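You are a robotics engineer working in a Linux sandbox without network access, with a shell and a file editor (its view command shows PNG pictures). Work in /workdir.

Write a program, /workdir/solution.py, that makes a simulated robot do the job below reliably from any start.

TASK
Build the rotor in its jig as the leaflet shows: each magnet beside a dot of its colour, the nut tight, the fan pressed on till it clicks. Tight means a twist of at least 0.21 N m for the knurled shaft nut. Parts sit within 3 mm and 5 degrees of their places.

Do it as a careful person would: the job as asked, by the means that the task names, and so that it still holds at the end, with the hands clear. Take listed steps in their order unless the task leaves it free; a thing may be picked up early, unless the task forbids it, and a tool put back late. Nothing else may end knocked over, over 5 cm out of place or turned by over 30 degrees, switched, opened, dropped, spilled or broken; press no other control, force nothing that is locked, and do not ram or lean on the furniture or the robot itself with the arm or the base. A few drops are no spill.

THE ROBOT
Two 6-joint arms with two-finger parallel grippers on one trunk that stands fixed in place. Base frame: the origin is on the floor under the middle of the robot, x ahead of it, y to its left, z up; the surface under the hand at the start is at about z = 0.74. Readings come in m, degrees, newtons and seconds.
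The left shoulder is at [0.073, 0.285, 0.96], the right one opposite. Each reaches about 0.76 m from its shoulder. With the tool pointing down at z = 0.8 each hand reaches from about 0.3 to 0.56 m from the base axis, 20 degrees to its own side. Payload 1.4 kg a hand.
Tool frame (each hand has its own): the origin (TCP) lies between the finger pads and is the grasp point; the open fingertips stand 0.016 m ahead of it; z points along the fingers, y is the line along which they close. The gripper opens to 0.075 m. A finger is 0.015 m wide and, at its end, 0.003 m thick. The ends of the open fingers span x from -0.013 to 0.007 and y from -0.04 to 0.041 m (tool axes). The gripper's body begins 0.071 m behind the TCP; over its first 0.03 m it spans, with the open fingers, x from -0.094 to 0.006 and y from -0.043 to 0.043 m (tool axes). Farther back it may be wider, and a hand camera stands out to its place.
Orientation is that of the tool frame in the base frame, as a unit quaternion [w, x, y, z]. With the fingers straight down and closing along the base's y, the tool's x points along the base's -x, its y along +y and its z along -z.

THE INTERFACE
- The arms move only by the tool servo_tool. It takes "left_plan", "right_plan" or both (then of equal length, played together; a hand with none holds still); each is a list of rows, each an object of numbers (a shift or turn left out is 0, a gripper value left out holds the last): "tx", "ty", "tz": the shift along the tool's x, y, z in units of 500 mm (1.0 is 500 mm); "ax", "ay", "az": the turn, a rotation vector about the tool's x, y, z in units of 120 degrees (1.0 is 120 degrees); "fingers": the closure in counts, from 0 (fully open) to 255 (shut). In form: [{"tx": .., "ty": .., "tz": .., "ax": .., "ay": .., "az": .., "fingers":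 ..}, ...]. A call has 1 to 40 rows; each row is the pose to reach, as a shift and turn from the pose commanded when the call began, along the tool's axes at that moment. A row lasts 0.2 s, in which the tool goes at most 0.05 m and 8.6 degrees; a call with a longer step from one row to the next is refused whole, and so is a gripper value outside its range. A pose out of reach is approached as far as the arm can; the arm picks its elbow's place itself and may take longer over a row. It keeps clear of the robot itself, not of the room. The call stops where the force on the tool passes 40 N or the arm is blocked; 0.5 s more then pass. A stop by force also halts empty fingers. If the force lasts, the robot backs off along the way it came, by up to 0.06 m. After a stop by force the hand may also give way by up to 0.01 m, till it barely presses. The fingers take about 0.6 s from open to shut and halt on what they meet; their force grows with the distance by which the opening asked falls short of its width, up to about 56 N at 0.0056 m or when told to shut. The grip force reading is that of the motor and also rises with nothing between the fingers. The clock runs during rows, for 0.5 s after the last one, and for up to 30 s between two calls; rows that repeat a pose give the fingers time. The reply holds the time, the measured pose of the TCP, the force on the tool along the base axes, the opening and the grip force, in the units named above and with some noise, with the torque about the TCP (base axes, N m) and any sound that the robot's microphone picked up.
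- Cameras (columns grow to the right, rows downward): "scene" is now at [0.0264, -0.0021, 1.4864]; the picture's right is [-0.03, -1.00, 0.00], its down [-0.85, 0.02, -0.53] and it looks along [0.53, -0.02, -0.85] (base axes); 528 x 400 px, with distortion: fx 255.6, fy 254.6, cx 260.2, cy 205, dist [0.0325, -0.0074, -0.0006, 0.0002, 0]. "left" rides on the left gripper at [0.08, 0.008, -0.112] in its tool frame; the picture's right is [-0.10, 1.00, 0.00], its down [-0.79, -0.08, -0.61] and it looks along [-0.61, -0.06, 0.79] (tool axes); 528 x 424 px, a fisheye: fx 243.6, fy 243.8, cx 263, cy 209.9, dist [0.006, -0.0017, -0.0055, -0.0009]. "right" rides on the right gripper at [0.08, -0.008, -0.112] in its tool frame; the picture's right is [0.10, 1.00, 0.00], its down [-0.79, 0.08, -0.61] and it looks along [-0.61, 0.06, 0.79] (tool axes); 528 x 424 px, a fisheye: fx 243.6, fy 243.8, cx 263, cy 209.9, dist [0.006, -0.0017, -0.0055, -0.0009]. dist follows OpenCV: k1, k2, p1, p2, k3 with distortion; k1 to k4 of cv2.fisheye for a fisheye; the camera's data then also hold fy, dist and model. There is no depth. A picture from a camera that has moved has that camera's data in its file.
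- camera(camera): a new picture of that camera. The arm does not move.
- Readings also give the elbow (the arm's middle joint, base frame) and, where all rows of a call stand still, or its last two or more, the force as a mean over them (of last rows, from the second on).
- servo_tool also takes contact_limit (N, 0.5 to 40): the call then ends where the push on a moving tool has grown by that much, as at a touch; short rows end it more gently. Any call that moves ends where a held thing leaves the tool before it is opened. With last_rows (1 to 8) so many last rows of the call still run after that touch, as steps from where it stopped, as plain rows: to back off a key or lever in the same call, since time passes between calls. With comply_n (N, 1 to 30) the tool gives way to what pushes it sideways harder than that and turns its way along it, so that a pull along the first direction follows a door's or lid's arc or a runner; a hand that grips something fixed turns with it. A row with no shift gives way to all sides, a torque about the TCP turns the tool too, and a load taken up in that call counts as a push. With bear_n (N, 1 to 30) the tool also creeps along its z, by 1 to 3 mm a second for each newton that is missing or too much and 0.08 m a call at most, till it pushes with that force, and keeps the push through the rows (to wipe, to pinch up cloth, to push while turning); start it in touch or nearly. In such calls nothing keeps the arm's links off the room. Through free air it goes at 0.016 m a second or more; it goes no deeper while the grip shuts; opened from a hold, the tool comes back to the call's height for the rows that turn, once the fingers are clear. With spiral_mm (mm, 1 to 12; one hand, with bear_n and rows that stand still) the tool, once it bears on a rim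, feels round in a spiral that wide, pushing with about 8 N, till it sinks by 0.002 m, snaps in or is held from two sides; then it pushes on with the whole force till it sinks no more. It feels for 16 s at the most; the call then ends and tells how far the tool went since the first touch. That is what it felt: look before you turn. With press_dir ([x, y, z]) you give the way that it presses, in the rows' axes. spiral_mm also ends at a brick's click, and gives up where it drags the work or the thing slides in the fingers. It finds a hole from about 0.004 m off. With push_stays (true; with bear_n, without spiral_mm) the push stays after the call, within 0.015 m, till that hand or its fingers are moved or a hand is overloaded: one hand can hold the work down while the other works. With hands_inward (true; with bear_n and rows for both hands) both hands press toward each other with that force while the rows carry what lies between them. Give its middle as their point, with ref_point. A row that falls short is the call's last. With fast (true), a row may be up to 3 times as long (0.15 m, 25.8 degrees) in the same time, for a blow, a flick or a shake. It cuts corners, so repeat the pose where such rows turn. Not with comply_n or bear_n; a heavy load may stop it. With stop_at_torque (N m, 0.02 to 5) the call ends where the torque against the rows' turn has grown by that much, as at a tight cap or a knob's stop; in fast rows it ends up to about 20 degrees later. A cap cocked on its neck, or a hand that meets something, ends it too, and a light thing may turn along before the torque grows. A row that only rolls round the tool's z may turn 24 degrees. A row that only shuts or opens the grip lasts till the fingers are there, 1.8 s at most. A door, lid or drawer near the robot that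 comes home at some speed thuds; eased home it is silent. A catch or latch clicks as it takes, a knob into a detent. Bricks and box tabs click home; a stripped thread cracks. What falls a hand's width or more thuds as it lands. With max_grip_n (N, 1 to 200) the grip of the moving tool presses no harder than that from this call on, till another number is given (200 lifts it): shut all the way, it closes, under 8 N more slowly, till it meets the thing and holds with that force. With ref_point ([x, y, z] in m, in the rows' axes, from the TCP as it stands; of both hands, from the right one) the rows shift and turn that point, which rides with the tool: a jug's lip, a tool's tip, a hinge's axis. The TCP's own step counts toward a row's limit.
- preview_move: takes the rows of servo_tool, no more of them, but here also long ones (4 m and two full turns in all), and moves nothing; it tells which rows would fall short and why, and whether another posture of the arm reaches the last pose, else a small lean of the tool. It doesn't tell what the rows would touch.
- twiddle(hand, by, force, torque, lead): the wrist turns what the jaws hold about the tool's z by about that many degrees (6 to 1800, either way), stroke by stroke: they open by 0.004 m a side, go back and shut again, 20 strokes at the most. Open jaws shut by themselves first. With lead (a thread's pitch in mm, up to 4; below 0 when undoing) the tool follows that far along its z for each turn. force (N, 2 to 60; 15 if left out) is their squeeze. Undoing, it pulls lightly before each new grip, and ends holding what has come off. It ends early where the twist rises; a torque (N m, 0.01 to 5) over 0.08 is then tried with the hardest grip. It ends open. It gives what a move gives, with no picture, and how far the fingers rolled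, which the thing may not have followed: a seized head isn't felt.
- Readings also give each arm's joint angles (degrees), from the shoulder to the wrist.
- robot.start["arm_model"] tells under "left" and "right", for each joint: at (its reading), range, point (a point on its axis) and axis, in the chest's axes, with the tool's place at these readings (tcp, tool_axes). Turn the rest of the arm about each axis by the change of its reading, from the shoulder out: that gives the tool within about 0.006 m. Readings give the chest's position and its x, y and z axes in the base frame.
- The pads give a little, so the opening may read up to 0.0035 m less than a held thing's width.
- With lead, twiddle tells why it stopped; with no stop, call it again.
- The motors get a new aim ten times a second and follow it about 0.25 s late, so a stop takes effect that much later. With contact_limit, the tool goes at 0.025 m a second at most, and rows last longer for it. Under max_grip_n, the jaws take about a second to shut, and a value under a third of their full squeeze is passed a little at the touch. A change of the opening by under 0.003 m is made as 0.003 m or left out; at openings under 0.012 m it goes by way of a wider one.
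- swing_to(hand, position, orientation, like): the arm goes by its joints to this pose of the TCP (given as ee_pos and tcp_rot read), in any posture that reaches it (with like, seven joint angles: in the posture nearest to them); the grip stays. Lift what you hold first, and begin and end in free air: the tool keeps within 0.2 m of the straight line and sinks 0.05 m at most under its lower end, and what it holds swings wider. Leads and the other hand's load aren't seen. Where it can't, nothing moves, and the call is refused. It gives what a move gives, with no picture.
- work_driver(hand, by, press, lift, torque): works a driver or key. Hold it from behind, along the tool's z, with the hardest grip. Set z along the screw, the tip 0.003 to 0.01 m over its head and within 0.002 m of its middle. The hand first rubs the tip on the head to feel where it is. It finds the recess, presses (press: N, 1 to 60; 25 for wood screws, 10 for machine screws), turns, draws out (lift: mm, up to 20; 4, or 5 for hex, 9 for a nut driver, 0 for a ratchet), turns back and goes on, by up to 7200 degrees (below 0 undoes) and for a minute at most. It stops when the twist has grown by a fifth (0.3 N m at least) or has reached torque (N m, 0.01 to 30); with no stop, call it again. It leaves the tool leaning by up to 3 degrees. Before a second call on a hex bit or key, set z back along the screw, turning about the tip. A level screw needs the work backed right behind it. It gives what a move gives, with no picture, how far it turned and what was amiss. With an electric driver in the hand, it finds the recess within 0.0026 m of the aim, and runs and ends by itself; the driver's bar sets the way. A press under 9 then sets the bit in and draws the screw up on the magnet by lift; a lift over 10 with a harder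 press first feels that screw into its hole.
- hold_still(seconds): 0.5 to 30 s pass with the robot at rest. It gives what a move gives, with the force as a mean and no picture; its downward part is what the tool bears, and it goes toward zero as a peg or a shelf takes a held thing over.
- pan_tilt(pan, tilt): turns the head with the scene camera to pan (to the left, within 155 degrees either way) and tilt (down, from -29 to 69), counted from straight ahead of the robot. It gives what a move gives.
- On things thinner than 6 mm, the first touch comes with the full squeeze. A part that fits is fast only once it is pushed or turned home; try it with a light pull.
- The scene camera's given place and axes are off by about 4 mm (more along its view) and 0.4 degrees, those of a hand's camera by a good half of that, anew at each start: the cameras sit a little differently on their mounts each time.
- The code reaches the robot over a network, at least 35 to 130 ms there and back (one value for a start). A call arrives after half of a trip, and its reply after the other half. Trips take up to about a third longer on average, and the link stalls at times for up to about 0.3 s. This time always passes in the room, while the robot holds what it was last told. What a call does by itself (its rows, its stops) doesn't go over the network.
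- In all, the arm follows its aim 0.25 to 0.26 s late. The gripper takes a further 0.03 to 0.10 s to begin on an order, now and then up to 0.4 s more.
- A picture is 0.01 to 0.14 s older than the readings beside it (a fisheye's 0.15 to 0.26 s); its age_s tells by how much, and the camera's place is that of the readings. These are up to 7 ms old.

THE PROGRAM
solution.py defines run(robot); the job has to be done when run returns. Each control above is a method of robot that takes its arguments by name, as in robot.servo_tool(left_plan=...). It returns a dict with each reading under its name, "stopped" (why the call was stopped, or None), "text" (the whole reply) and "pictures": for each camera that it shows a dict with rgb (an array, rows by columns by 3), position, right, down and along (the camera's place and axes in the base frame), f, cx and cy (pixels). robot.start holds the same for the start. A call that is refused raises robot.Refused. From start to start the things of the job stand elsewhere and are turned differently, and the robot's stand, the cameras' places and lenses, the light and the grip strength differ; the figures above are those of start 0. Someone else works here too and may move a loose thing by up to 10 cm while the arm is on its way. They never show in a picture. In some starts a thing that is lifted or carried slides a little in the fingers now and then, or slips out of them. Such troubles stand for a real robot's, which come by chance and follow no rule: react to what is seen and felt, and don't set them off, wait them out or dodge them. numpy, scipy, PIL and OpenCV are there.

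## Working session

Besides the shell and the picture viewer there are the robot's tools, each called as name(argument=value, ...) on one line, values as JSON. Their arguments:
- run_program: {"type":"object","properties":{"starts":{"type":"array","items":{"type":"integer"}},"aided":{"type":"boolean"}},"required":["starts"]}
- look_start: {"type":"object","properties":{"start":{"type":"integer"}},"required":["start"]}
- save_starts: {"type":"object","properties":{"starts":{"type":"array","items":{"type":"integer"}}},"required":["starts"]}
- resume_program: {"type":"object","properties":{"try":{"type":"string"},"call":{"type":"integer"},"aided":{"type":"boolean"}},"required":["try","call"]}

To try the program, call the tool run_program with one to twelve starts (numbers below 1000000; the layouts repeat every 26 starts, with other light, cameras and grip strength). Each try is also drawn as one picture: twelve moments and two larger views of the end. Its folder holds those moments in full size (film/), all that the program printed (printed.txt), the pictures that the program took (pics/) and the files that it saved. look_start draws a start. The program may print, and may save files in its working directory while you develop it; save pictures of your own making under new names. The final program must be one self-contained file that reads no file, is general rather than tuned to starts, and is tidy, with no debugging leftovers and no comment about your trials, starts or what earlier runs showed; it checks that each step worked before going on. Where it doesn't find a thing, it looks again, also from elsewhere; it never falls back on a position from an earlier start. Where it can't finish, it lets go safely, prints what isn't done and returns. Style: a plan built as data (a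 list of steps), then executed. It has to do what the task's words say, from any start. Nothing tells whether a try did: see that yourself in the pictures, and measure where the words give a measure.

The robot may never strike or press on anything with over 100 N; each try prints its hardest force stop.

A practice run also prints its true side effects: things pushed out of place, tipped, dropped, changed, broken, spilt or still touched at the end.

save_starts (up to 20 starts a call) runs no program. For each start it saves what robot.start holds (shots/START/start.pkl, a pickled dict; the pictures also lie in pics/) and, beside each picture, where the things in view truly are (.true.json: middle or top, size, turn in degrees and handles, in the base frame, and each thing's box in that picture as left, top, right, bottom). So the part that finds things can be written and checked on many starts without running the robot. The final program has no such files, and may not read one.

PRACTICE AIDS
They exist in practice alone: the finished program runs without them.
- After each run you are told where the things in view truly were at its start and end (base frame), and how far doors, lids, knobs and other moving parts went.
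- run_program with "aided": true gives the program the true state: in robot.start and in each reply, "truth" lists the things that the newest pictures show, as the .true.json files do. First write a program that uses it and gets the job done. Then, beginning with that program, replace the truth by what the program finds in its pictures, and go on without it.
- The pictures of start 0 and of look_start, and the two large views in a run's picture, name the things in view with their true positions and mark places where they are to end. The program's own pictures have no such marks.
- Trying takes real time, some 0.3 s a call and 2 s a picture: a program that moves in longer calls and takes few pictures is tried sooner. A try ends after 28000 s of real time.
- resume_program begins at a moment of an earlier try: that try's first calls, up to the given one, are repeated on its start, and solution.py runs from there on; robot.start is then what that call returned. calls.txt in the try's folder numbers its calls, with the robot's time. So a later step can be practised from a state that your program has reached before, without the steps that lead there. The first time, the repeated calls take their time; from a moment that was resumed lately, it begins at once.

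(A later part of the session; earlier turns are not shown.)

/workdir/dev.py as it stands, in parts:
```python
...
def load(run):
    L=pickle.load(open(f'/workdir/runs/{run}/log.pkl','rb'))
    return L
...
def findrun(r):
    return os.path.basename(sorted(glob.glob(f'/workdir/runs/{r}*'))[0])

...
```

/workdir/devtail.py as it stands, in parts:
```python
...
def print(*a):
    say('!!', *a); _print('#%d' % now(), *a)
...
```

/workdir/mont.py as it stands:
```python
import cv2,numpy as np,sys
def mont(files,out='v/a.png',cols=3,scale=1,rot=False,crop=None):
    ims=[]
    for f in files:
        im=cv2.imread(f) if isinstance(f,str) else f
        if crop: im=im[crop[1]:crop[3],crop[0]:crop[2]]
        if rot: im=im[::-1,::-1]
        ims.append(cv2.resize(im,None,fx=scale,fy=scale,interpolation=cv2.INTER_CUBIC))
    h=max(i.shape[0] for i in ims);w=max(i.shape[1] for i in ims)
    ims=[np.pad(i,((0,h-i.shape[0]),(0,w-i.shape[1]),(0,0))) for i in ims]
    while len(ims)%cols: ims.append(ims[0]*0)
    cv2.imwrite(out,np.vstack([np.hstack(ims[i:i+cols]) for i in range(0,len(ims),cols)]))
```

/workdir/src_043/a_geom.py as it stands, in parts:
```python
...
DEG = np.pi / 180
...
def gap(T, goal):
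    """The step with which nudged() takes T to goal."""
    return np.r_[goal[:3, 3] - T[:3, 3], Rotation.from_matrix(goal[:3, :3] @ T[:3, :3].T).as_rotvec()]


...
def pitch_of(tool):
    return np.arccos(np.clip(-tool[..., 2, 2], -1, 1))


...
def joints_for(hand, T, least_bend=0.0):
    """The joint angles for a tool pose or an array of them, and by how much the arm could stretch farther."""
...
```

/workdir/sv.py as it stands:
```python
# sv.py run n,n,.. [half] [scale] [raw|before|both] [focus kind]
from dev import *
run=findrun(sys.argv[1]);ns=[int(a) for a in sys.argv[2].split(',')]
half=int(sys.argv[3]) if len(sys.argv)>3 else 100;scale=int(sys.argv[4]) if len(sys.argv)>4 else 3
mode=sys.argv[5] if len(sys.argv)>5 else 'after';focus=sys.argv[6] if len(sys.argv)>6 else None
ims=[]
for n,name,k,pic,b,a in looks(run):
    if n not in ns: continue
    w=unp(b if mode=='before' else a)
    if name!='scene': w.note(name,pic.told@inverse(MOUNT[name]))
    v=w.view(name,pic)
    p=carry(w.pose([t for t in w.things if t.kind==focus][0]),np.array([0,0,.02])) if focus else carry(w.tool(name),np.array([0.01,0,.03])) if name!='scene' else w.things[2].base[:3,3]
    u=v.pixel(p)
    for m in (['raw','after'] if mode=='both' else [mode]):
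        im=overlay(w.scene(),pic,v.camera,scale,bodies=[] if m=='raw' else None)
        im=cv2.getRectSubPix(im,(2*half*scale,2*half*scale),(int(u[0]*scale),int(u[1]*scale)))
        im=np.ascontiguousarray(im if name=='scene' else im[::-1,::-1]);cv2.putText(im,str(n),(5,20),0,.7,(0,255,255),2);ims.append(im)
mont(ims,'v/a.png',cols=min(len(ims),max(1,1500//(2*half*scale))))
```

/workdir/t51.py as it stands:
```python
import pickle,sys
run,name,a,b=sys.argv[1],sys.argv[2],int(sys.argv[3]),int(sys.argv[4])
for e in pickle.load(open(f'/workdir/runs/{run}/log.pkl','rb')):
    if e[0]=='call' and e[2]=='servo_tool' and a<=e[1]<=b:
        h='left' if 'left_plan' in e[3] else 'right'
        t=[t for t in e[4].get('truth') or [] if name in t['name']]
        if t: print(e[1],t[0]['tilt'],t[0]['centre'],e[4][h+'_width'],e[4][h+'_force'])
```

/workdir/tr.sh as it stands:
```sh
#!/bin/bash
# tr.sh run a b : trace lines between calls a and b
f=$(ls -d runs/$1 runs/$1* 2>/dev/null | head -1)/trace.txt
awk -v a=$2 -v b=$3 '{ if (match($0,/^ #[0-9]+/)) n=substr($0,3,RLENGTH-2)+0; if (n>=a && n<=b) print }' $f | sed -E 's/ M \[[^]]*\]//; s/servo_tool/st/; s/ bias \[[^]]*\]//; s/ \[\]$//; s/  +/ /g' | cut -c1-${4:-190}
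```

```bash
cd /workdir && python3 t51.py 043_start22 collared 62 120
```

```text
62 0 [0.605, 0.141, 0.87] 0.0106 [0.7, 0.6, -2.9]
63 2 [0.53, -0.003, 0.871] 0.0106 [-3.2, 3.3, -2.7]
64 3 [0.527, 0.003, 0.846] 0.0106 [0.0, 0.0, -1.4]
66 1 [0.533, 0.001, 0.839] 0.0106 [-0.7, -0.3, -0.9]
68 1 [0.534, 0.0, 0.838] 0.0106 [-2.1, 1.8, -1.1]
69 1 [0.534, 0.0, 0.839] 0.0106 [-1.1, 1.0, -2.6]
70 3 [0.535, 0.0, 0.835] 0.0106 [-1.9, 1.4, 3.7]
72 9 [0.541, 0.002, 0.834] 0.0108 [2.4, -1.1, 5.7]
74 12 [0.529, -0.001, 0.837] 0.0108 [0.6, -0.1, -3.1]
75 13 [0.527, -0.001, 0.842] 0.0108 [-0.9, 0.0, -3.4]
77 12 [0.521, 0.0, 0.831] 0.0108 [1.8, -2.0, -3.0]
79 13 [0.522, 0.0, 0.832] 0.0108 [-2.0, -0.2, -3.0]
80 12 [0.528, -0.003, 0.838] 0.0108 [-0.8, -1.4, -3.1]
82 12 [0.529, -0.003, 0.839] 0.0108 [1.8, -1.6, -2.8]
83 13 [0.528, -0.002, 0.837] 0.0108 [2.1, -3.6, -2.0]
84 12 [0.529, -0.003, 0.835] 0.0108 [-0.7, -0.1, 0.0]
86 14 [0.531, -0.002, 0.834] 0.0106 [-2.0, 0.3, 4.2]
88 16 [0.528, -0.003, 0.839] 0.0106 [0.4, -0.4, -3.5]
89 16 [0.526, -0.002, 0.843] 0.0106 [-1.3, -0.2, -2.9]
91 11 [0.526, -0.003, 0.839] 0.0108 [0.0, 0.2, -1.0]
93 11 [0.527, -0.003, 0.839] 0.0108 [-1.8, 0.4, -1.8]
94 11 [0.526, -0.002, 0.838] 0.0108 [-1.8, 0.7, -2.8]
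95 11 [0.525, -0.001, 0.836] 0.0108 [1.7, -1.1, -2.3]
96 11 [0.525, -0.001, 0.836] 0.0108 [-0.4, 0.9, -1.5]
97 11 [0.527, -0.002, 0.838] 0.0108 [1.0, -1.8, -2.6]
98 11 [0.527, -0.002, 0.838] 0.0108 [-0.9, 1.9, -1.2]
99 11 [0.527, -0.002, 0.838] 0.0108 [1.6, -1.1, -2.9]
100 11 [0.526, -0.001, 0.837] 0.0108 [-1.3, 2.0, -1.7]
102 11 [0.526, -0.001, 0.837] 0.0108 [0.4, -0.9, -2.9]
103 11 [0.527, -0.002, 0.835] 0.0108 [0.0, 0.1, 2.4]
105 12 [0.529, -0.001, 0.835] 0.0108 [-1.3, 1.5, 3.6]
107 13 [0.524, 0.0, 0.836] 0.0108 [-0.4, 0.9, -4.0]
108 14 [0.523, 0.0, 0.842] 0.0108 [0.1, -0.5, -3.3]
110 16 [0.529, 0.0, 0.838] 0.0108 [-1.0, 2.0, -1.1]
112 15 [0.531, -0.001, 0.834] 0.0108 [-2.5, 2.3, 1.1]
114 16 [0.528, 0.001, 0.838] 0.0108 [1.2, -1.9, -3.8]
115 16 [0.529, 0.001, 0.843] 0.0108 [-0.7, 0.1, -4.1]
117 5 [0.539, -0.006, 0.856] 0.0108 [-0.1, 0.7, 4.6]
119 6 [0.538, -0.005, 0.857] 0.0108 [-0.1, -1.2, 9.7]
120 6 [0.538, -0.004, 0.857] 0.0108 [-0.5, -1.1, 10.1]
```

View /workdir/v/a.png

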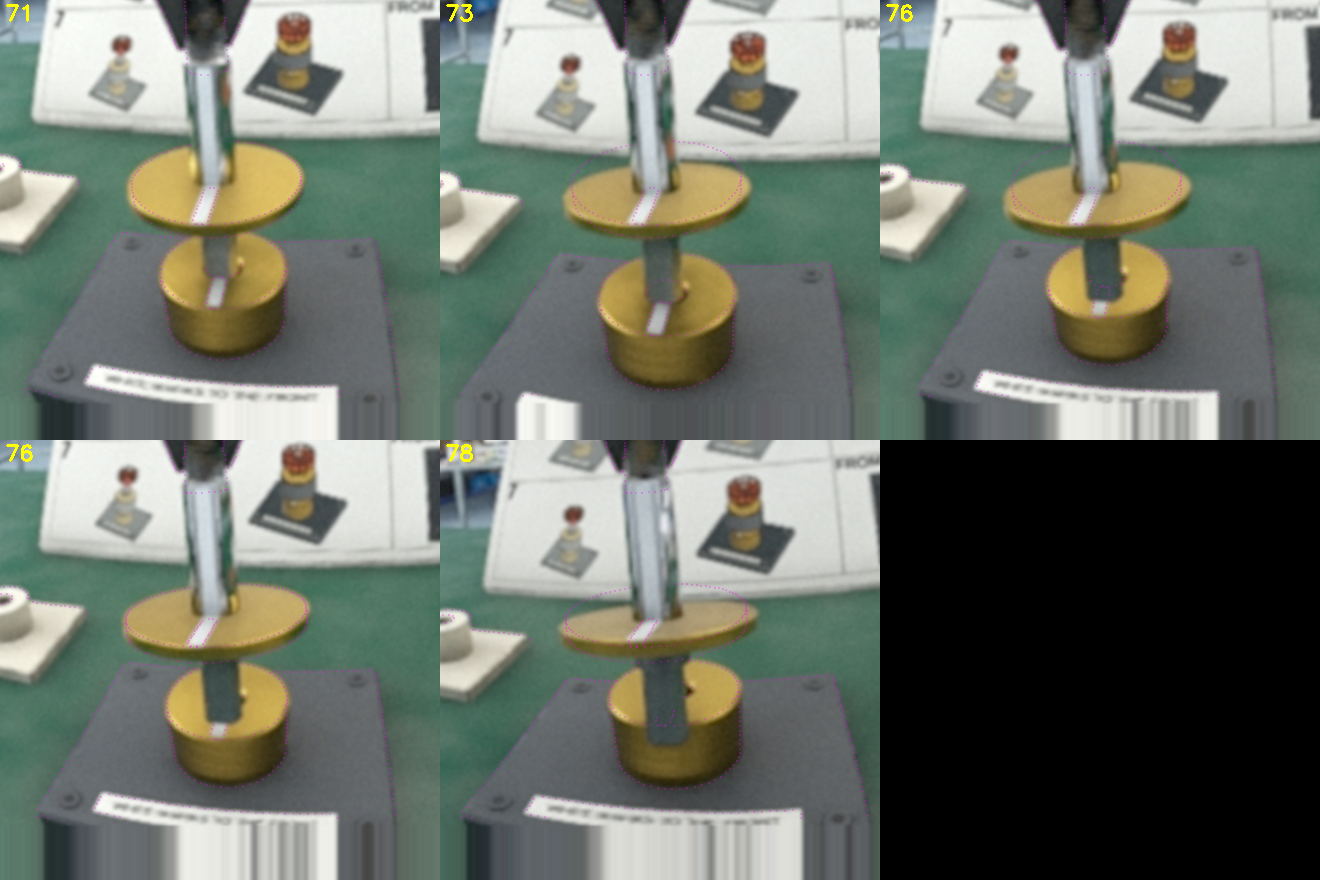

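```bash
cd /workdir && for s in 1 7 16 17 20 21 23 24 25 26 35; do echo "== $s"; awk '/==== step 1 /{p=1} /==== step 2 /{p=0} p' runs/043_start$s/trace.txt | grep -E "^way|feel|^!!" | sed -E 's/F \[[^]]*\]//; s/  +/ /g' | cut -c1-110 | head -12; done
```

```text
== 1
way shaft 3.3 left cost 3.3 w12 pitch 45 direct
 feel 33.5 (0, 0, 0) -> [ 2. -0.7 34.7] TRUE (535 -100 34) tilt 1 yaw -1
 feel 28.5 (0, 0, 0) -> [ 1.8 -0.5 27.5] TRUE (535 -100 27) tilt 1 yaw -1
 feel 20.0 (0, 0, 0) -> [ 1.8 -0.7 22.1] TRUE (535 -100 21) tilt 1 yaw -1
== 7
way shaft 1.8 left cost 1.8 w12 pitch 35 direct
 feel 33.5 (0, 0, 0) -> [ 0.8 -0.2 32.8] TRUE (585 100 31) tilt 0 yaw -1
 feel 28.5 (0, 0, 0) -> [ 0.5 0. 27.6] TRUE (585 100 26) tilt 0 yaw -1
 feel 20.0 (0, 0, 0) -> [ 0.3 0.1 21.2] TRUE (585 100 20) tilt 0 yaw -1
== 16
!! set the shaft into the jig: the shaft can't be found
!! set the shaft into the jig: the shaft can't be found
!! set the shaft into the jig: the shaft can't be found
!! set the shaft into the jig: the shaft can't be found
!! set the shaft into the jig: the shaft can't be found
!! NOT DONE set the shaft into the jig
== 17
way shaft 0.9 right cost 0.9 w12 pitch 35 direct
 feel 33.5 (0, 0, 0) -> [ 0.8 0.5 33.9] TRUE (535 0 33) tilt 0 yaw 1
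 feel 28.5 (0, 0, 0) -> [ 0.8 0.3 28.3] TRUE (535 0 27) tilt 0 yaw 1
 feel 20.0 (0, 0, 0) -> [ 0.8 0.1 20.8] TRUE (535 0 20) tilt 1 yaw 1
== 20
way shaft 15.7 left cost 2.3 w12 pitch 43 via (606.0 45.7 -0.0) tilt -0.0,0.0 yaw -74.0
 feel 24.0 (0, 0, 0) -> [ 0.7 0.4 23.4] TRUE (605 41 22) tilt 1 yaw -74
 feel 19.0 (0, 0, 0) -> [-0.6 0.5 15.6] TRUE (603 42 15) tilt 1 yaw -74
 feel 10.0 (0, 0, 0) -> [-0.6 -0.3 8. ] TRUE (602 43 8) tilt 1 yaw -74
way shaft 4.5 right cost 4.5 w12 pitch 50 direct
 feel 33.5 (0, 0, 0) -> [ 0.7 1.6 36.5] TRUE (535 -101 36) tilt 1 yaw 1
 feel 28.5 (0, 0, 0) -> [ 0.2 2.4 29.5] TRUE (535 -100 29) tilt 0 yaw 1
 feel 20.0 (0, 0, 0) -> [-0.2 2.2 21.1] TRUE (535 -100 21) tilt 0 yaw 1
== 21
way shaft 0.7 left cost 0.7 w12 pitch 30 direct
 feel 33.5 (0, 0, 0) -> [ 1.1 -0.2 34.6] TRUE (485 100 34) tilt 0 yaw -1
 feel 28.5 (0, 0, 0) -> [ 0.8 -0.2 29.1] TRUE (485 100 28) tilt 0 yaw -1
 feel 20.0 (0, 0, 0) -> [ 0.7 -0.1 20.4] TRUE (485 100 19) tilt 0 yaw 0
== 23
way shaft 1.1 left cost 1.1 w12 pitch 35 direct
 feel 33.5 (0, 0, 0) -> [-0.2 2. 38.7] TRUE (534 52 37) tilt 1 yaw 0
 feel 28.5 (0, 0, 0) -> [ 1. 0.1 25.7] TRUE (536 51 24) tilt 1 yaw 1
 feel 20.0 (0, 0, 0) -> [ 0.9 0.2 22.9] TRUE (535 50 22) tilt 0 yaw 1
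== 24
way shaft 4.0 right cost 4.0 w12 pitch 50 direct
 feel 33.5 (0, 0, 0) -> [ 0.6 0.8 37.4] TRUE (535 -101 37) tilt 1 yaw 2
 feel 28.5 (0, 0, 0) -> [-0.1 2.5 29.7] TRUE (535 -100 29) tilt 0 yaw 1
 feel 20.0 (0, 0, 0) -> [-0.1 2.7 21.7] TRUE (535 -100 21) tilt 1 yaw 1
== 25
way shaft 9.4 left cost 9.4 w12 pitch 60 direct
!! set the shaft into the jig: the grip missed the shaft
way shaft 13.5 left cost 2.6 w12 pitch 45 via (608.3 188.3 -0.0) tilt -0.0,-0.0 yaw -75.5
 feel 24.0 (0, 0, 0) -> [ 0.1 0.1 23.8] TRUE (604 190 23) tilt 1 yaw -74
 feel 19.0 (0, 0, 0) -> [-1.6 0.2 17.2] TRUE (602 190 16) tilt 1 yaw -74
 feel 10.0 (0, 0, 0) -> [-1.9 0.3 9. ] TRUE (602 190 8) tilt 1 yaw -74
way shaft 1.9 left cost 1.9 w12 pitch 40 direct
 feel 33.5 (0, 0, 0) -> [-1.5 2.5 37.7] TRUE (532 52 37) tilt 1 yaw 1
 feel 28.5 (0, 0, 0) -> [ 8.9 6.4 37.5] TRUE (535 53 35) tilt 5 yaw 1
 feel 33.5 (0, 0, 0) -> [ 0.5 0.1 37.9] TRUE (533 50 37) tilt 1 yaw 2
 feel 28.5 (0, 0, 0) -> [ 2.7 0.8 30.5] TRUE (535 50 30) tilt 0 yaw 2
 feel 20.5 (0, 0, 0) -> [ 2.6 0.8 24.1] TRUE (535 50 24) tilt 0 yaw 2
== 26
way shaft 2.0 right cost 2.0 w12 pitch 42 direct
 feel 33.5 (0, 0, 0) -> [ 1.8 0.5 35.2] TRUE (535 -100 34) tilt 1 yaw 2
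 feel 28.5 (0, 0, 0) -> [ 1.6 0.4 30.2] TRUE (535 -100 29) tilt 1 yaw 2
 feel 20.2 (0, 0, 0) -> [ 1.2 0.5 22.4] TRUE (535 -100 21) tilt 0 yaw 2
== 35
way shaft 0.9 left cost 0.9 w12 pitch 35 direct
 feel 33.5 (0, 0, 0) -> [ 1.2 -1.3 33.8] TRUE (535 0 33) tilt 0 yaw -1
 feel 28.5 (0, 0, 0) -> [ 1.1 -1.2 30.3] TRUE (535 0 30) tilt 0 yaw -1
 feel 20.3 (0, 0, 0) -> [ 1. -1. 21.4] TRUE (535 0 21) tilt 0 yaw -1
```

```bash
cd /workdir && cat t46.py; cat > t54.py <<'E'
# t54 run a b : per call: rows, pitch of aim and of reading, TCP aim-reading
from dev import *
run=findrun(sys.argv[1]);a,b=int(sys.argv[2]),int(sys.argv[3])
L=pickle.load(open(f'/workdir/runs/{run}/log.pkl','rb'))
for e in L:
    if e[0]=='aim' and a<=e[1]<=b:
        print(e[1],e[2],'n',e[6],'aim',(e[3][:3,3]*1e3).round(1),'pitch %.1f'%(pitch_of(e[3])/DEG),'read',(e[4][:3,3]*1e3).round(1),'%.1f'%(pitch_of(e[4])/DEG),(joints_for(e[2],e[4])[0]/DEG).round(0))
E
python3 t54.py 043_start22 64 126
```

```text
# t46 run a b hand: joint angles and aims
from dev import *
run=findrun(sys.argv[1]);a,b=int(sys.argv[2]),int(sys.argv[3]);h=sys.argv[4]
for e in load(run):
    if e[0]=='call' and a<=e[1]<=b and e[2]!='camera':
        r=e[4];T=readpose(r,h)
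        print(e[1],e[2],len(e[3].get(h+'_plan',[])),np.array(r[h+'_joint angles']),(T[:3,3]-UP*TABLE)*1e3,'pitch %.0f'%(np.arccos(-T[2,2])/DEG),'F',r[h+'_force'],[l[:150] for l in r['text'].split('\n') if 'reach' in l])
    if e[0]=='aim' and a<=e[1]<=b: q,s=joints_for(e[2],e[3]);print('      aim',q/DEG,'slack %.1f'%(s*1e3))
64 left n 1 aim [537.8  -4.  889.7] pitch 45.9 read [528.8  -2.1 886.6] 44.0 [-40.  48.  64.  38.  56. -47.]
66 left n 4 aim [537.7  -6.9 880. ] pitch 45.0 read [533.7  -4.1 879.9] 44.4 [-39.  48.  66.  35.  57. -47.]
68 left n 3 aim [536.4  -4.9 880.2] pitch 44.6 read [534.5  -4.1 879.4] 44.4 [-39.  48.  65.  35.  57. -47.]
69 left n 3 aim [536.5  -4.8 880.6] pitch 44.8 read [534.2  -5.  880.1] 44.4 [-39.  48.  65.  35.  57. -47.]
70 left n 6 aim [538.1  -6.1 871.9] pitch 44.9 read [536.6  -4.3 874.5] 45.0 [-39.  49.  66.  33.  56. -47.]
72 left n 6 aim [538.   -5.3 867.2] pitch 46.5 read [543.4  -3.9 873.7] 48.3 [-40.  49.  68.  29.  53. -47.]
74 left n 4 aim [534.2  -9.3 885.4] pitch 45.8 read [533.7  -7.5 878.9] 45.8 [-40.  48.  66.  34.  55. -48.]
75 left n 3 aim [535.   -7.8 891.6] pitch 45.9 read [533.   -6.1 884. ] 45.3 [-40.  48.  65.  36.  55. -48.]
77 left n 5 aim [536.3  -6.4 887. ] pitch 58.3 read [527.5  -4.2 873. ] 55.3 [-43.  44.  80.  18.  47. -45.]
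79 left n 3 aim [539.   -5.8 888.8] pitch 58.5 read [528.7  -3.3 873.6] 55.4 [-42.  44.  80.  18.  46. -46.]
80 left n 3 aim [540.2  -6.8 890.8] pitch 59.0 read [534.   -5.6 880.1] 57.0 [-42.  44.  80.  16.  46. -45.]
82 left n 3 aim [537.7  -6.1 887.2] pitch 58.2 read [534.   -6.7 880.4] 57.1 [-43.  44.  80.  16.  45. -46.]
83 left n 3 aim [538.2  -6.1 887.8] pitch 58.3 read [533.7  -4.5 879. ] 56.9 [-42.  44.  80.  16.  46. -46.]
84 left n 5 aim [538.2  -5.7 876.5] pitch 58.5 read [534.3  -5.4 875.1] 57.2 [-42.  44.  81.  14.  46. -45.]
86 left n 6 aim [537.3  -5.7 869.5] pitch 58.3 read [536.7  -4.3 873.5] 58.6 [-42.  45.  81.  12.  44. -46.]
88 left n 2 aim [535.2  -6.9 887.1] pitch 57.7 read [534.6  -5.4 880.6] 57.4 [-42.  44.  80.  16.  45. -46.]
89 left n 3 aim [535.3  -6.4 893.2] pitch 57.8 read [532.9  -5.1 885. ] 57.1 [-42.  43.  80.  17.  45. -46.]
91 left n 6 aim [531.1  -4.5 886.5] pitch 75.9 read [528.4  -4.9 881.1] 74.6 [-46.  43.  98. -22.  33. -30.]
93 left n 3 aim [531.1  -5.2 882.9] pitch 75.0 read [529.6  -5.2 880.7] 74.5 [-46.  43.  97. -21.  33. -31.]
94 left n 3 aim [529.9  -4.6 885.4] pitch 75.1 read [528.8  -5.2 880.2] 74.4 [-46.  43.  97. -21.  33. -30.]
95 left n 3 aim [529.8  -3.1 885.4] pitch 75.2 read [527.2  -3.8 878.5] 74.2 [-46.  43.  98. -21.  33. -30.]
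96 left n 3 aim [531.   -3.7 883.8] pitch 75.2 read [527.6  -3.7 878. ] 74.2 [-46.  43.  98. -21.  33. -30.]
97 left n 3 aim [532.2  -7.  889.2] pitch 75.6 read [528.8  -4.8 880.9] 74.7 [-46.  43.  98. -22.  33. -30.]
98 left n 3 aim [530.4  -5.7 882.9] pitch 74.8 read [528.7  -5.8 880.3] 74.5 [-46.  43.  97. -21.  33. -30.]
99 left n 3 aim [530.2  -4.3 885.2] pitch 74.8 read [529.1  -4.9 880.8] 74.5 [-46.  43.  98. -21.  34. -30.]
100 left n 3 aim [529.9  -3.3 882.9] pitch 74.9 read [528.5  -4.3 879.3] 74.3 [-46.  43.  97. -21.  33. -30.]
102 left n 3 aim [529.   -4.1 885.3] pitch 75.1 read [527.6  -5.1 879.5] 74.2 [-46.  43.  97. -20.  33. -31.]
103 left n 6 aim [530.   -5.3 874.3] pitch 75.0 read [528.8  -4.8 875.7] 74.7 [-46.  44.  98. -22.  33. -30.]
105 left n 7 aim [528.5  -5.6 869. ] pitch 75.2 read [529.6  -4.7 874.8] 76.1 [-46.  44.  98. -25.  32. -30.]
107 left n 3 aim [529.   -7.1 886.3] pitch 74.9 read [527.6  -4.1 879. ] 74.6 [-46.  43.  98. -21.  33. -30.]
108 left n 3 aim [527.5  -7.6 892.3] pitch 74.9 read [526.   -5.  884.7] 74.3 [-46.  42.  97. -20.  33. -31.]
110 left n 5 aim [534.2  -5.1 886.7] pitch 87.5 read [532.6  -2.8 879.7] 86.3 [-47.  48. 106. -57.  33. -10.]
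112 left n 6 aim [535.   -4.8 877.6] pitch 87.4 read [533.6  -3.  876.2] 87.1 [-46.  49. 105. -60.  33.  -9.]
114 left n 2 aim [531.2  -2.3 886.7] pitch 87.0 read [530.5  -2.  881.4] 86.6 [-47.  48. 106. -58.  33. -10.]
115 left n 3 aim [534.1  -4.2 894.4] pitch 87.1 read [532.   -2.1 886.3] 86.6 [-47.  47. 106. -57.  33.  -9.]
117 left n 5 aim [530.6  -0.7 887.5] pitch 98.4 read [532.7  -4.1 897.2] 99.1 [-48.  59.  99. -89.  27.  10.]
119 left n 4 aim [530.9   2.5 878.6] pitch 97.7 read [531.8  -1.5 896.8] 99.4 [-48.  60. 100. -91.  27.  10.]
120 left n 4 aim [530.7   2.1 874.9] pitch 97.1 read [531.3  -1.4 896.7] 99.6 [-48.  60.  99. -91.  26.  10.]
121 left n 4 aim [530.8   2.2 874.5] pitch 97.2 read [531.6  -2.  896.8] 99.9 [-48.  60.  99. -92.  27.  10.]
122 left n 6 aim [531.5  -0.5 917. ] pitch 99.6 read [531.5  -0.8 910.8] 98.7 [-48.  56. 101. -87.  27.   9.]
123 left n 1 aim [531.6  -0.3 920.6] pitch 98.8 read [530.9   0.2 915.8] 98.4 [-48.  55. 102. -85.  27.   9.]
124 left n 5 aim [597.1 138.4 924.5] pitch 99.0 read [595.  142.7 916.2] 97.8 [-28.  47. 115. -83.  49.   4.]
125 left n 1 aim [599.5 138.7 887.9] pitch 99.8 read [598.4 140.3 886.8] 96.7 [-28.  52. 114. -84.  50.   4.]
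```

```bash
cd /workdir && ./tr.sh 043_start22 260 2000 230 | grep -vE " look | settle |feel" | grep -v "out of reach, approached" | head -70
```

```text
!! letting go: the shaft won't go on
!! letting go: the shaft won't go on
!! letting go: the shaft won't go on
 #484 st l 200 F [-0.4, -0.4, -0.6] w 75.0 g 0.1
rests shaft False [ 55.7 142.3 57.1] TRUE (668 121 -25) tilt 106 yaw -4
spot shaft True (620.8 134.1 35.9) tilt 55.1,-0.6 yaw 179.4 TRUE (668 121 -25) tilt 106 yaw -4
spot shaft True (622.3 131.8 35.9) tilt 55.0,2.1 yaw -177.8 TRUE (668 121 -25) tilt 106 yaw -4
examined shaft True (622.4 130.0 35.6) tilt 54.6,4.7 yaw -175.0 TRUE (668 121 -25) tilt 106 yaw -4
located shaft (622.4 130.0 35.6) tilt 54.6,4.7 yaw -175.0 TRUE (668 121 -25) tilt 106 yaw -4 
way shaft 51.3 left cost 7.4 w12 pitch 156 via (374.2 113.1 35.9) tilt -14.3,-53.2 yaw 75.0
 #507 st l 200 F [-4.5, 2.4, -1.2] w 31.8 g 0.1
 #511 st l F [-10.0, 1.6, 33.1] w 31.8 g 0.1
 #512 st l F [1.3, -1.5, 4.6] w 31.6 g 0.0 ['stops so far: 1, the hardest at 76 N', 'stopped in row 10 (left hand): the force on the tool passed its limit at 76 N (the readings are from after the stop); the commanded pose is now t
!! set the shaft into the jig: stopped in row 10 (left hand): the force on the tool passed its limit at 76 N (the readings are from after the stop); the commanded pose is now the measured one
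 #513 swing_to r F [-0.9, 1.4, 0.1] w 75.0 g 0.1 ['stops so far: 1, the hardest at 76 N']
 #514 st l F [0.2, 0.0, -1.5] w 31.8 g 0.0 ['stops so far: 1, the hardest at 76 N']
 #515 st l F [0.5, 0.0, -1.3] w 31.8 g 0.0 ['stops so far: 1, the hardest at 76 N']
 #519 st l F [-0.2, -2.5, 2.7] w 31.6 g 0.2 ['stops so far: 2, the hardest at 76 N', 'stopped in row 8 (left hand): the force on the tool passed its limit at 48 N (the readings are from after the stop); the commanded pose is now t
!! letting go: stopped in row 8 (left hand): the force on the tool passed its limit at 48 N (the readings are from after the stop); the commanded pose is now the measured one
 #520 swing_to r F [0.4, 1.4, -0.7] w 75.0 g 0.0 ['stops so far: 2, the hardest at 76 N']
 #521 st l F [2.2, -2.5, -1.5] w 31.8 g 0.0 ['stops so far: 2, the hardest at 76 N']
 #522 st l F [-0.1, 0.2, -1.5] w 31.8 g 0.0 ['stops so far: 2, the hardest at 76 N']
 #529 st l F [3.2, 0.0, 4.1] w 31.6 g 0.0 ['stops so far: 3, the hardest at 76 N', 'stopped in row 5 (left hand): the force on the tool passed its limit at 50 N (the readings are from after the stop); the commanded pose is now the
!! letting go: stopped in row 5 (left hand): the force on the tool passed its limit at 50 N (the readings are from after the stop); the commanded pose is now the measured one
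 #530 swing_to r F [0.1, -0.1, -0.1] w 75.0 g 0.0 ['stops so far: 3, the hardest at 76 N']
 #531 st l F [2.9, -4.3, -1.1] w 31.8 g 0.1 ['stops so far: 3, the hardest at 76 N']
 #532 st l F [0.3, -0.4, -0.4] w 31.8 g 0.0 ['stops so far: 3, the hardest at 76 N']
 #573 st l F [0.6, -1.3, -0.5] w 31.8 g 0.1 ['stops so far: 3, the hardest at 76 N']
 #584 st l F [-0.1, -1.5, -1.0] w 31.8 g 0.0 ['stops so far: 3, the hardest at 76 N']
!! letting go: the shaft won't go on
 #597 st l 200 F [-0.2, 0.4, 0.2] w 75.0 g 0.1 ['stops so far: 3, the hardest at 76 N']
rests shaft False [ 80.2 120.5 36.9] TRUE (668 121 -25) tilt 106 yaw -4
spot shaft True (278.3 -261.1 35.9) tilt 49.3,-24.6 yaw 153.5 TRUE (668 121 -25) tilt 106 yaw -4
 #616 swing_to r F [-0.4, -0.3, 0.1] w 75.0 g 0.0 ['stops so far: 3, the hardest at 76 N']
 #617 st r F [1.0, -0.2, -0.1] w 75.0 g 0.1 ['stops so far: 3, the hardest at 76 N']
 #625 st r F [0.4, -0.9, -0.9] w 75.0 g 0.1 ['stops so far: 3, the hardest at 76 N']
 #631 st l F [0.8, -0.7, -1.8] w 75.0 g 0.1 ['stops so far: 3, the hardest at 76 N']
 #632 st l F [0.6, -0.3, -1.0] w 75.0 g 0.0 ['stops so far: 3, the hardest at 76 N']
 #633 st r F [-1.7, 0.6, -0.2] w 75.0 g 0.0 ['stops so far: 3, the hardest at 76 N']
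examined shaft False (278.3 -261.1 35.9) tilt 49.3,-24.6 yaw 153.5 TRUE (668 121 -25) tilt 106 yaw -4
 #635 st l F [-0.1, -0.8, -0.9] w 75.0 g 0.1 ['stops so far: 3, the hardest at 76 N']
 #636 st r F [-0.4, 0.6, -1.3] w 75.0 g 0.0 ['stops so far: 3, the hardest at 76 N']
spot shaft True (619.9 130.4 35.9) tilt 55.0,3.3 yaw -176.5 TRUE (668 121 -25) tilt 106 yaw -4
 #638 st l F [0.7, -0.9, 1.6] w 75.0 g 0.1 ['stops so far: 3, the hardest at 76 N']
spot shaft True (678.3 124.5 35.9) tilt -39.8,38.1 yaw -43.7 TRUE (668 121 -25) tilt 106 yaw -4
 #640 st l F [-3.4, 1.5, -0.9] w 75.0 g 0.0 ['stops so far: 3, the hardest at 76 N']
 #642 st l F [-3.5, 1.7, 0.2] w 75.0 g 0.0 ['stops so far: 3, the hardest at 76 N']
 #644 st l F [0.5, 0.7, 0.0] w 75.0 g 0.1 ['stops so far: 3, the hardest at 76 N']
 #645 st l F [-3.4, 0.3, 0.4] w 75.0 g 0.0 ['stops so far: 3, the hardest at 76 N']
 #646 st l F [-3.0, 1.2, 0.2] w 75.0 g 0.2 ['stops so far: 3, the hardest at 76 N']
examined shaft False (688.1 117.7 30.4) tilt -52.3,22.6 yaw -20.2 TRUE (668 121 -25) tilt 106 yaw -4
 #648 st l F [1.1, -1.6, 0.0] w 75.0 g 0.0 ['stops so far: 3, the hardest at 76 N']
spot shaft False (687.9 117.8 30.4) tilt -52.3,22.6 yaw -20.1 TRUE (668 121 -25) tilt 106 yaw -4
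 #650 st l F [-2.7, -0.3, -0.6] w 75.0 g 0.0 ['stops so far: 3, the hardest at 76 N']
spot shaft True (617.6 134.5 35.9) tilt 54.5,-8.0 yaw 171.6 TRUE (668 121 -25) tilt 106 yaw -4
 #652 st l F [-3.2, 2.3, -0.5] w 75.0 g 0.0 ['stops so far: 3, the hardest at 76 N']
spot shaft True (680.4 125.0 35.9) tilt -43.4,33.9 yaw -38.0 TRUE (668 121 -25) tilt 106 yaw -4
 #654 st l F [-2.8, 1.7, -0.1] w 75.0 g 0.1 ['stops so far: 3, the hardest at 76 N']
 #656 st l F [-3.8, 1.6, -0.6] w 75.0 g 0.1 ['stops so far: 3, the hardest at 76 N']
 #658 st l F [-0.1, -1.3, -1.0] w 75.0 g 0.0 ['stops so far: 3, the hardest at 76 N']
 #659 st l F [-3.2, 1.3, 0.1] w 75.0 g 0.0 ['stops so far: 3, the hardest at 76 N']
 #660 st l F [-3.6, 1.9, -0.1] w 75.0 g 0.1 ['stops so far: 3, the hardest at 76 N']
examined shaft False (688.2 118.1 30.0) tilt -52.5,22.2 yaw -20.7 TRUE (668 121 -25) tilt 106 yaw -4
 #662 st l F [0.5, -0.3, -1.7] w 75.0 g 0.0 ['stops so far: 3, the hardest at 76 N']
spot shaft True (621.1 131.8 35.9) tilt 54.7,6.5 yaw -173.2 TRUE (668 121 -25) tilt 106 yaw -4
 #664 st l F [-0.6, -0.5, 0.4] w 75.0 g 0.1 ['stops so far: 3, the hardest at 76 N']
 #665 st l F [-4.3, 1.3, -0.7] w 75.0 g 0.1 ['stops so far: 3, the hardest at 76 N']
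 #666 st l F [-3.6, 1.0, -0.6] w 75.0 g 0.0 ['stops so far: 3, the hardest at 76 N']
spot shaft True (673.9 123.4 35.9) tilt -31.2,45.4 yaw -55.5 TRUE (668 121 -25) tilt 106 yaw -4
 #668 st l F [-4.1, 0.8, 0.8] w 75.0 g 0.1 ['stops so far: 3, the hardest at 76 N']
```

```bash
cd /workdir && python3 t54.py 043_start22 505 532; ./tr.sh 043_start22 500 513 200; python3 sv.py 043_start22 506,510 200 1 after
```

```text
505 left n 14 aim [543.8 167.  902.2] pitch 15.2 read [498.4  45.7 869.9] 15.2 [-29.  52.  54.  60.  85. -37.]
507 left n 1 aim [543.8 167.  902.2] pitch 15.2 read [498.4  45.8 869.8] 15.0 [-29.  53.  53.  60.  85. -38.]
508 left n 6 aim [663.1 117.3 826.5] pitch 51.4 read [593.6 -35.3 793.4] 50.1 [-35.  61.  68.   3.  75. -20.]
509 left n 5 aim [662.1 118.3 812.5] pitch 51.2 read [597.2 -35.3 779.8] 51.2 [-35.  62.  69.  -1.  75. -20.]
514 left n 6 aim [627.5 -76.6 791.9] pitch 55.1 read [627.2 -77.  787.2] 54.9 [-34.  72.  51.   3.  82. -21.]
515 left n 5 aim [612.7 -67.4 954.8] pitch 56.1 read [616.2 -69.9 955.2] 57.3 [-34.  55.  46.  22.  82. -21.]
518 left n 47 aim [-116.4  267.   949.1] pitch 73.1 read [ 197.8 -201.4  832.7] 20.1 [-76.  54.  59.  48.  83. -16.]
521 left n 6 aim [ 336.3 -165.6  799.5] pitch 42.7 read [ 336.9 -166.4  797.3] 42.8 [-49.  52.  84.  10. 116. -32.]
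522 left n 3 aim [ 336.8 -168.3  891.3] pitch 43.6 read [ 341.4 -171.7  890. ] 44.3 [-49.  43.  77.  23. 116. -32.]
524 left n 34 aim [-146.8  258.1  888.4] pitch 73.7 read [ 184.8 -187.2  844.1] 31.3 [-66.  46.  77.  35. 112. -29.]
527 left n 28 aim [-111.8  254.2  608.4] pitch 73.4 read [ 232.5 -269.2  792.8] 54.1 [-61.  63.  73.  -0. 125. -56.]
531 left n 6 aim [ 225.5 -272.3  803. ] pitch 52.8 read [ 226.5 -272.2  799. ] 52.6 [-61.  68.  59.  16. 130. -41.]
532 left n 5 aim [ 222.3 -263.1  954. ] pitch 53.6 read [ 225.3 -267.2  950.8] 54.0 [-61.  55.  49.  37. 131. -41.]
 #500 st l F [0.7, -5.3, 0.7] w 75.0 g 0.1 ["left hand out of reach, approached as far as the arm can: row 2 (row 2: the arm would meet the robot's body; short by 0.036 m and 4.0 degrees)"]
 #502 look l [ 2.5 1.6 -0.7] ho96 ji75 st90 co6 sh81 nu93
spot shaft True (622.3 131.8 35.9) tilt 55.0,2.1 yaw -177.8 TRUE (668 121 -25) tilt 106 yaw -4
 #504 look l [ 1.8 2.5 -0.6] ho97 ji73 st77 co4 sh82 nu92
 #506 look l [ 0. -0.1 1. ] ho94 ji67 st86 fa100 co9 sh86 ri86 nu96
examined shaft True (622.4 130.0 35.6) tilt 54.6,4.7 yaw -175.0 TRUE (668 121 -25) tilt 106 yaw -4
located shaft (622.4 130.0 35.6) tilt 54.6,4.7 yaw -175.0 TRUE (668 121 -25) tilt 106 yaw -4 
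way shaft 51.3 left cost 7.4 w12 pitch 156 via (374.2 113.1 35.9) tilt -14.3,-53.2 yaw 75.0
 #507 st l 200 F [-4.5, 2.4, -1.2] w 31.8 g 0.1
 #510 look l [ 1.9 2.7 -2.2] ji48 st63 sh71 nu63
 #511 st l F [-10.0, 1.6, 33.1] w 31.8 g 0.1
 #512 st l F [1.3, -1.5, 4.6] w 31.6 g 0.0 ['stops so far: 1, the hardest at 76 N', 'stopped in row 10 (left hand): the force on the tool passed its limit at 76 N (the readings are from after the stop
!! set the shaft into the jig: stopped in row 10 (left hand): the force on the tool passed its limit at 76 N (the readings are from after the stop); the commanded pose is now the measured one
 #513 swing_to r F [-0.9, 1.4, 0.1] w 75.0 g 0.1 ['stops so far: 1, the hardest at 76 N']
```

```bash
cd /workdir && for d in runs/04[0-3]_*; do n=$(grep -c "out of reach" $d/trace.txt 2>/dev/null); echo $d $n; done; grep -h "out of reach" runs/04[0-3]_*/trace.txt | grep -v "joint 4 at its end" | sed -E 's/F \[.*g [0-9.]+//' | cut -c1-260 | head -20; cat > t55.py <<'E'
# largest aim-reading gaps per run
from dev import *
import glob
for d in sorted(glob.glob('runs/043_*')):
    L=pickle.load(open(d+'/log.pkl','rb'))
    g=[(np.linalg.norm(gap(e[3],e[4])[:3])*1e3,np.linalg.norm(gap(e[3],e[4])[3:])/DEG,e[1],e[5]) for e in L if e[0]=='aim']
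    print(d,[(round(a),round(b),c,k) for a,b,c,k in sorted(g,key=lambda x:-x[0])[:5]])
E
python3 t55.py
```

```text
runs/040_start5 0
runs/041_start2 0
runs/042_start2 0
runs/043_start1 0
runs/043_start16 0
runs/043_start17 0
runs/043_start20 0
runs/043_start21 0
runs/043_start22 489
runs/043_start23 0
runs/043_start24 0
runs/043_start25 0
runs/043_start26 0
runs/043_start35 0
runs/043_start7 0
 #486 servo_tool l   ["left hand out of reach, approached as far as the arm can: row 10 (row 10: the arm can't take that pose from this posture; short by 0.008 m and 2.0 degrees)"]
 #487 servo_tool l   ["left hand out of reach, approached as far as the arm can: row 1 (row 1: the arm can't take that pose from this posture; short by 0.028 m and 3.0 degrees)"]
 #489 servo_tool l   ["left hand out of reach, approached as far as the arm can: row 1 (row 1: the arm can't take that pose from this posture; short by 0.035 m and 2.0 degrees)"]
 #490 servo_tool l   ["left hand out of reach, approached as far as the arm can: row 1 (row 1: the arm can't take that pose from this posture; short by 0.039 m and 4.0 degrees)"]
 #491 servo_tool l   ["left hand out of reach, approached as far as the arm can: row 1 (row 1: the arm can't take that pose from this posture; short by 0.042 m and 4.0 degrees)"]
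 #493 servo_tool l   ["left hand out of reach, approached as far as the arm can: row 2 (row 2: the arm can't take that pose from this posture; short by 0.013 m and 1.0 degrees)"]
 #494 servo_tool l   ["left hand out of reach, approached as far as the arm can: row 1 (row 1: the arm can't take that pose from this posture; short by 0.039 m and 1.0 degrees)"]
 #499 servo_tool l   ["left hand out of reach, approached as far as the arm can: row 9 (row 9: the arm can't take that pose from this posture; short by 0.02 m and 2.0 degrees)"]
 #500 servo_tool l   ["left hand out of reach, approached as far as the arm can: row 2 (row 2: the arm would meet the robot's body; short by 0.036 m and 4.0 degrees)"]
 #516 servo_tool l   ["left hand out of reach, approached as far as the arm can: row 15 (row 15: the arm would meet the robot's body; short by 0.03 m and 4.0 degrees)", 'stops so far: 1, the hardest at 76 N']
 #517 servo_tool l   ["left hand out of reach, approached as far as the arm can: row 1 (row 1: the arm would meet the robot's body; short by 0.028 m and 4.0 degrees)", 'stops so far: 1, the hardest at 76 N']
 #518 servo_tool l   ["left hand out of reach, approached as far as the arm can: row 1 (row 1: the arm would meet the robot's body; short by 0.018 m and 4.0 degrees)", 'stops so far: 1, the hardest at 76 N']
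 #523 servo_tool l   ["left hand out of reach, approached as far as the arm can: row 5 (row 5: the arm would meet the robot's body; short by 0.011 m and 2.0 degrees)", 'stops so far: 2, the hardest at 76 N']
 #524 servo_tool l   ["left hand out of reach, approached as far as the arm can: row 1 (row 1: the arm would meet the robot's body; short by 0.023 m and 6.0 degrees)", 'stops so far: 2, the hardest at 76 N']
 #525 servo_tool l   ["left hand out of reach, approached as far as the arm can: row 2 (row 2: the arm would meet the robot's body; short by 0.01 m and 3.0 degrees)", 'stops so far: 2, the hardest at 76 N']
 #526 servo_tool l   ["left hand out of reach, approached as far as the arm can: row 7 (row 7: the arm would meet the robot's body; short by 0.016 m and 3.0 degrees)", 'stops so far: 2, the hardest at 76 N']
 #527 servo_tool l   ["left hand out of reach, approached as far as the arm can: row 1 (row 1: the arm would meet the robot's body; short by 0.026 m and 6.0 degrees)", 'stops so far: 2, the hardest at 76 N']
 #533 servo_tool l   ['left hand out of reach, approached as far as the arm can: row 3 (row 3: the arm would meet the other arm; short by 0.007 m and 1.0 degrees)', 'stops so far: 3, the hardest at 76 N']
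 #534 servo_tool l   ['left hand out of reach, approached as far as the arm can: row 1 (row 1: the arm would meet the other arm; short by 0.024 m and 6.0 degrees)', 'stops so far: 3, the hardest at 76 N']
 #535 servo_tool l   ["left hand out of reach, approached as far as the arm can: row 2 (row 2: the arm would meet the robot's body; short by 0.014 m and 4.0 degrees)", 'stops so far: 3, the hardest at 76 N']
runs/043_start1 [(50, 11, 715, None), (36, 8, 714, None), (28, 6, 642, None), (26, 6, 643, None), (25, 6, 713, None)]
runs/043_start16 [(12, 3, 17, None), (10, 3, 432, None), (9, 2, 10, None), (8, 3, 336, None), (8, 2, 238, None)]
runs/043_start17 [(81, 18, 713, None), (68, 15, 712, None), (58, 12, 711, None), (45, 9, 710, None), (32, 6, 709, None)]
runs/043_start20 [(65, 15, 738, None), (53, 12, 737, None), (45, 10, 736, None), (34, 7, 735, None), (23, 5, 734, None)]
runs/043_start21 [(52, 12, 672, None), (44, 10, 671, None), (33, 8, 670, None), (23, 5, 669, None), (20, 4, 82, 'core')]
runs/043_start22 [(951, 123, 786, 'shaft'), (919, 151, 778, 'shaft'), (792, 81, 827, 'shaft'), (786, 81, 912, 'shaft'), (786, 83, 820, 'shaft')]
runs/043_start23 [(57, 13, 1117, None), (46, 10, 1116, None), (36, 8, 1115, None), (25, 6, 1114, None), (15, 2, 197, 'core')]
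runs/043_start24 [(64, 14, 872, None), (53, 12, 871, None), (46, 10, 870, None), (34, 7, 869, None), (24, 6, 868, None)]
runs/043_start25 [(17, 4, 153, 'core'), (15, 3, 165, 'core'), (15, 4, 459, None), (15, 3, 168, 'core'), (15, 3, 159, 'core')]
runs/043_start26 [(59, 13, 733, None), (50, 11, 732, None), (37, 8, 731, None), (26, 6, 730, None), (16, 4, 144, None)]
runs/043_start35 [(68, 15, 712, None), (55, 12, 711, None), (43, 9, 710, None), (31, 7, 709, None), (20, 4, 88, 'core')]
runs/043_start7 [(61, 14, 780, None), (52, 11, 779, None), (39, 8, 778, None), (28, 6, 777, None), (17, 4, 84, 'core')]
```

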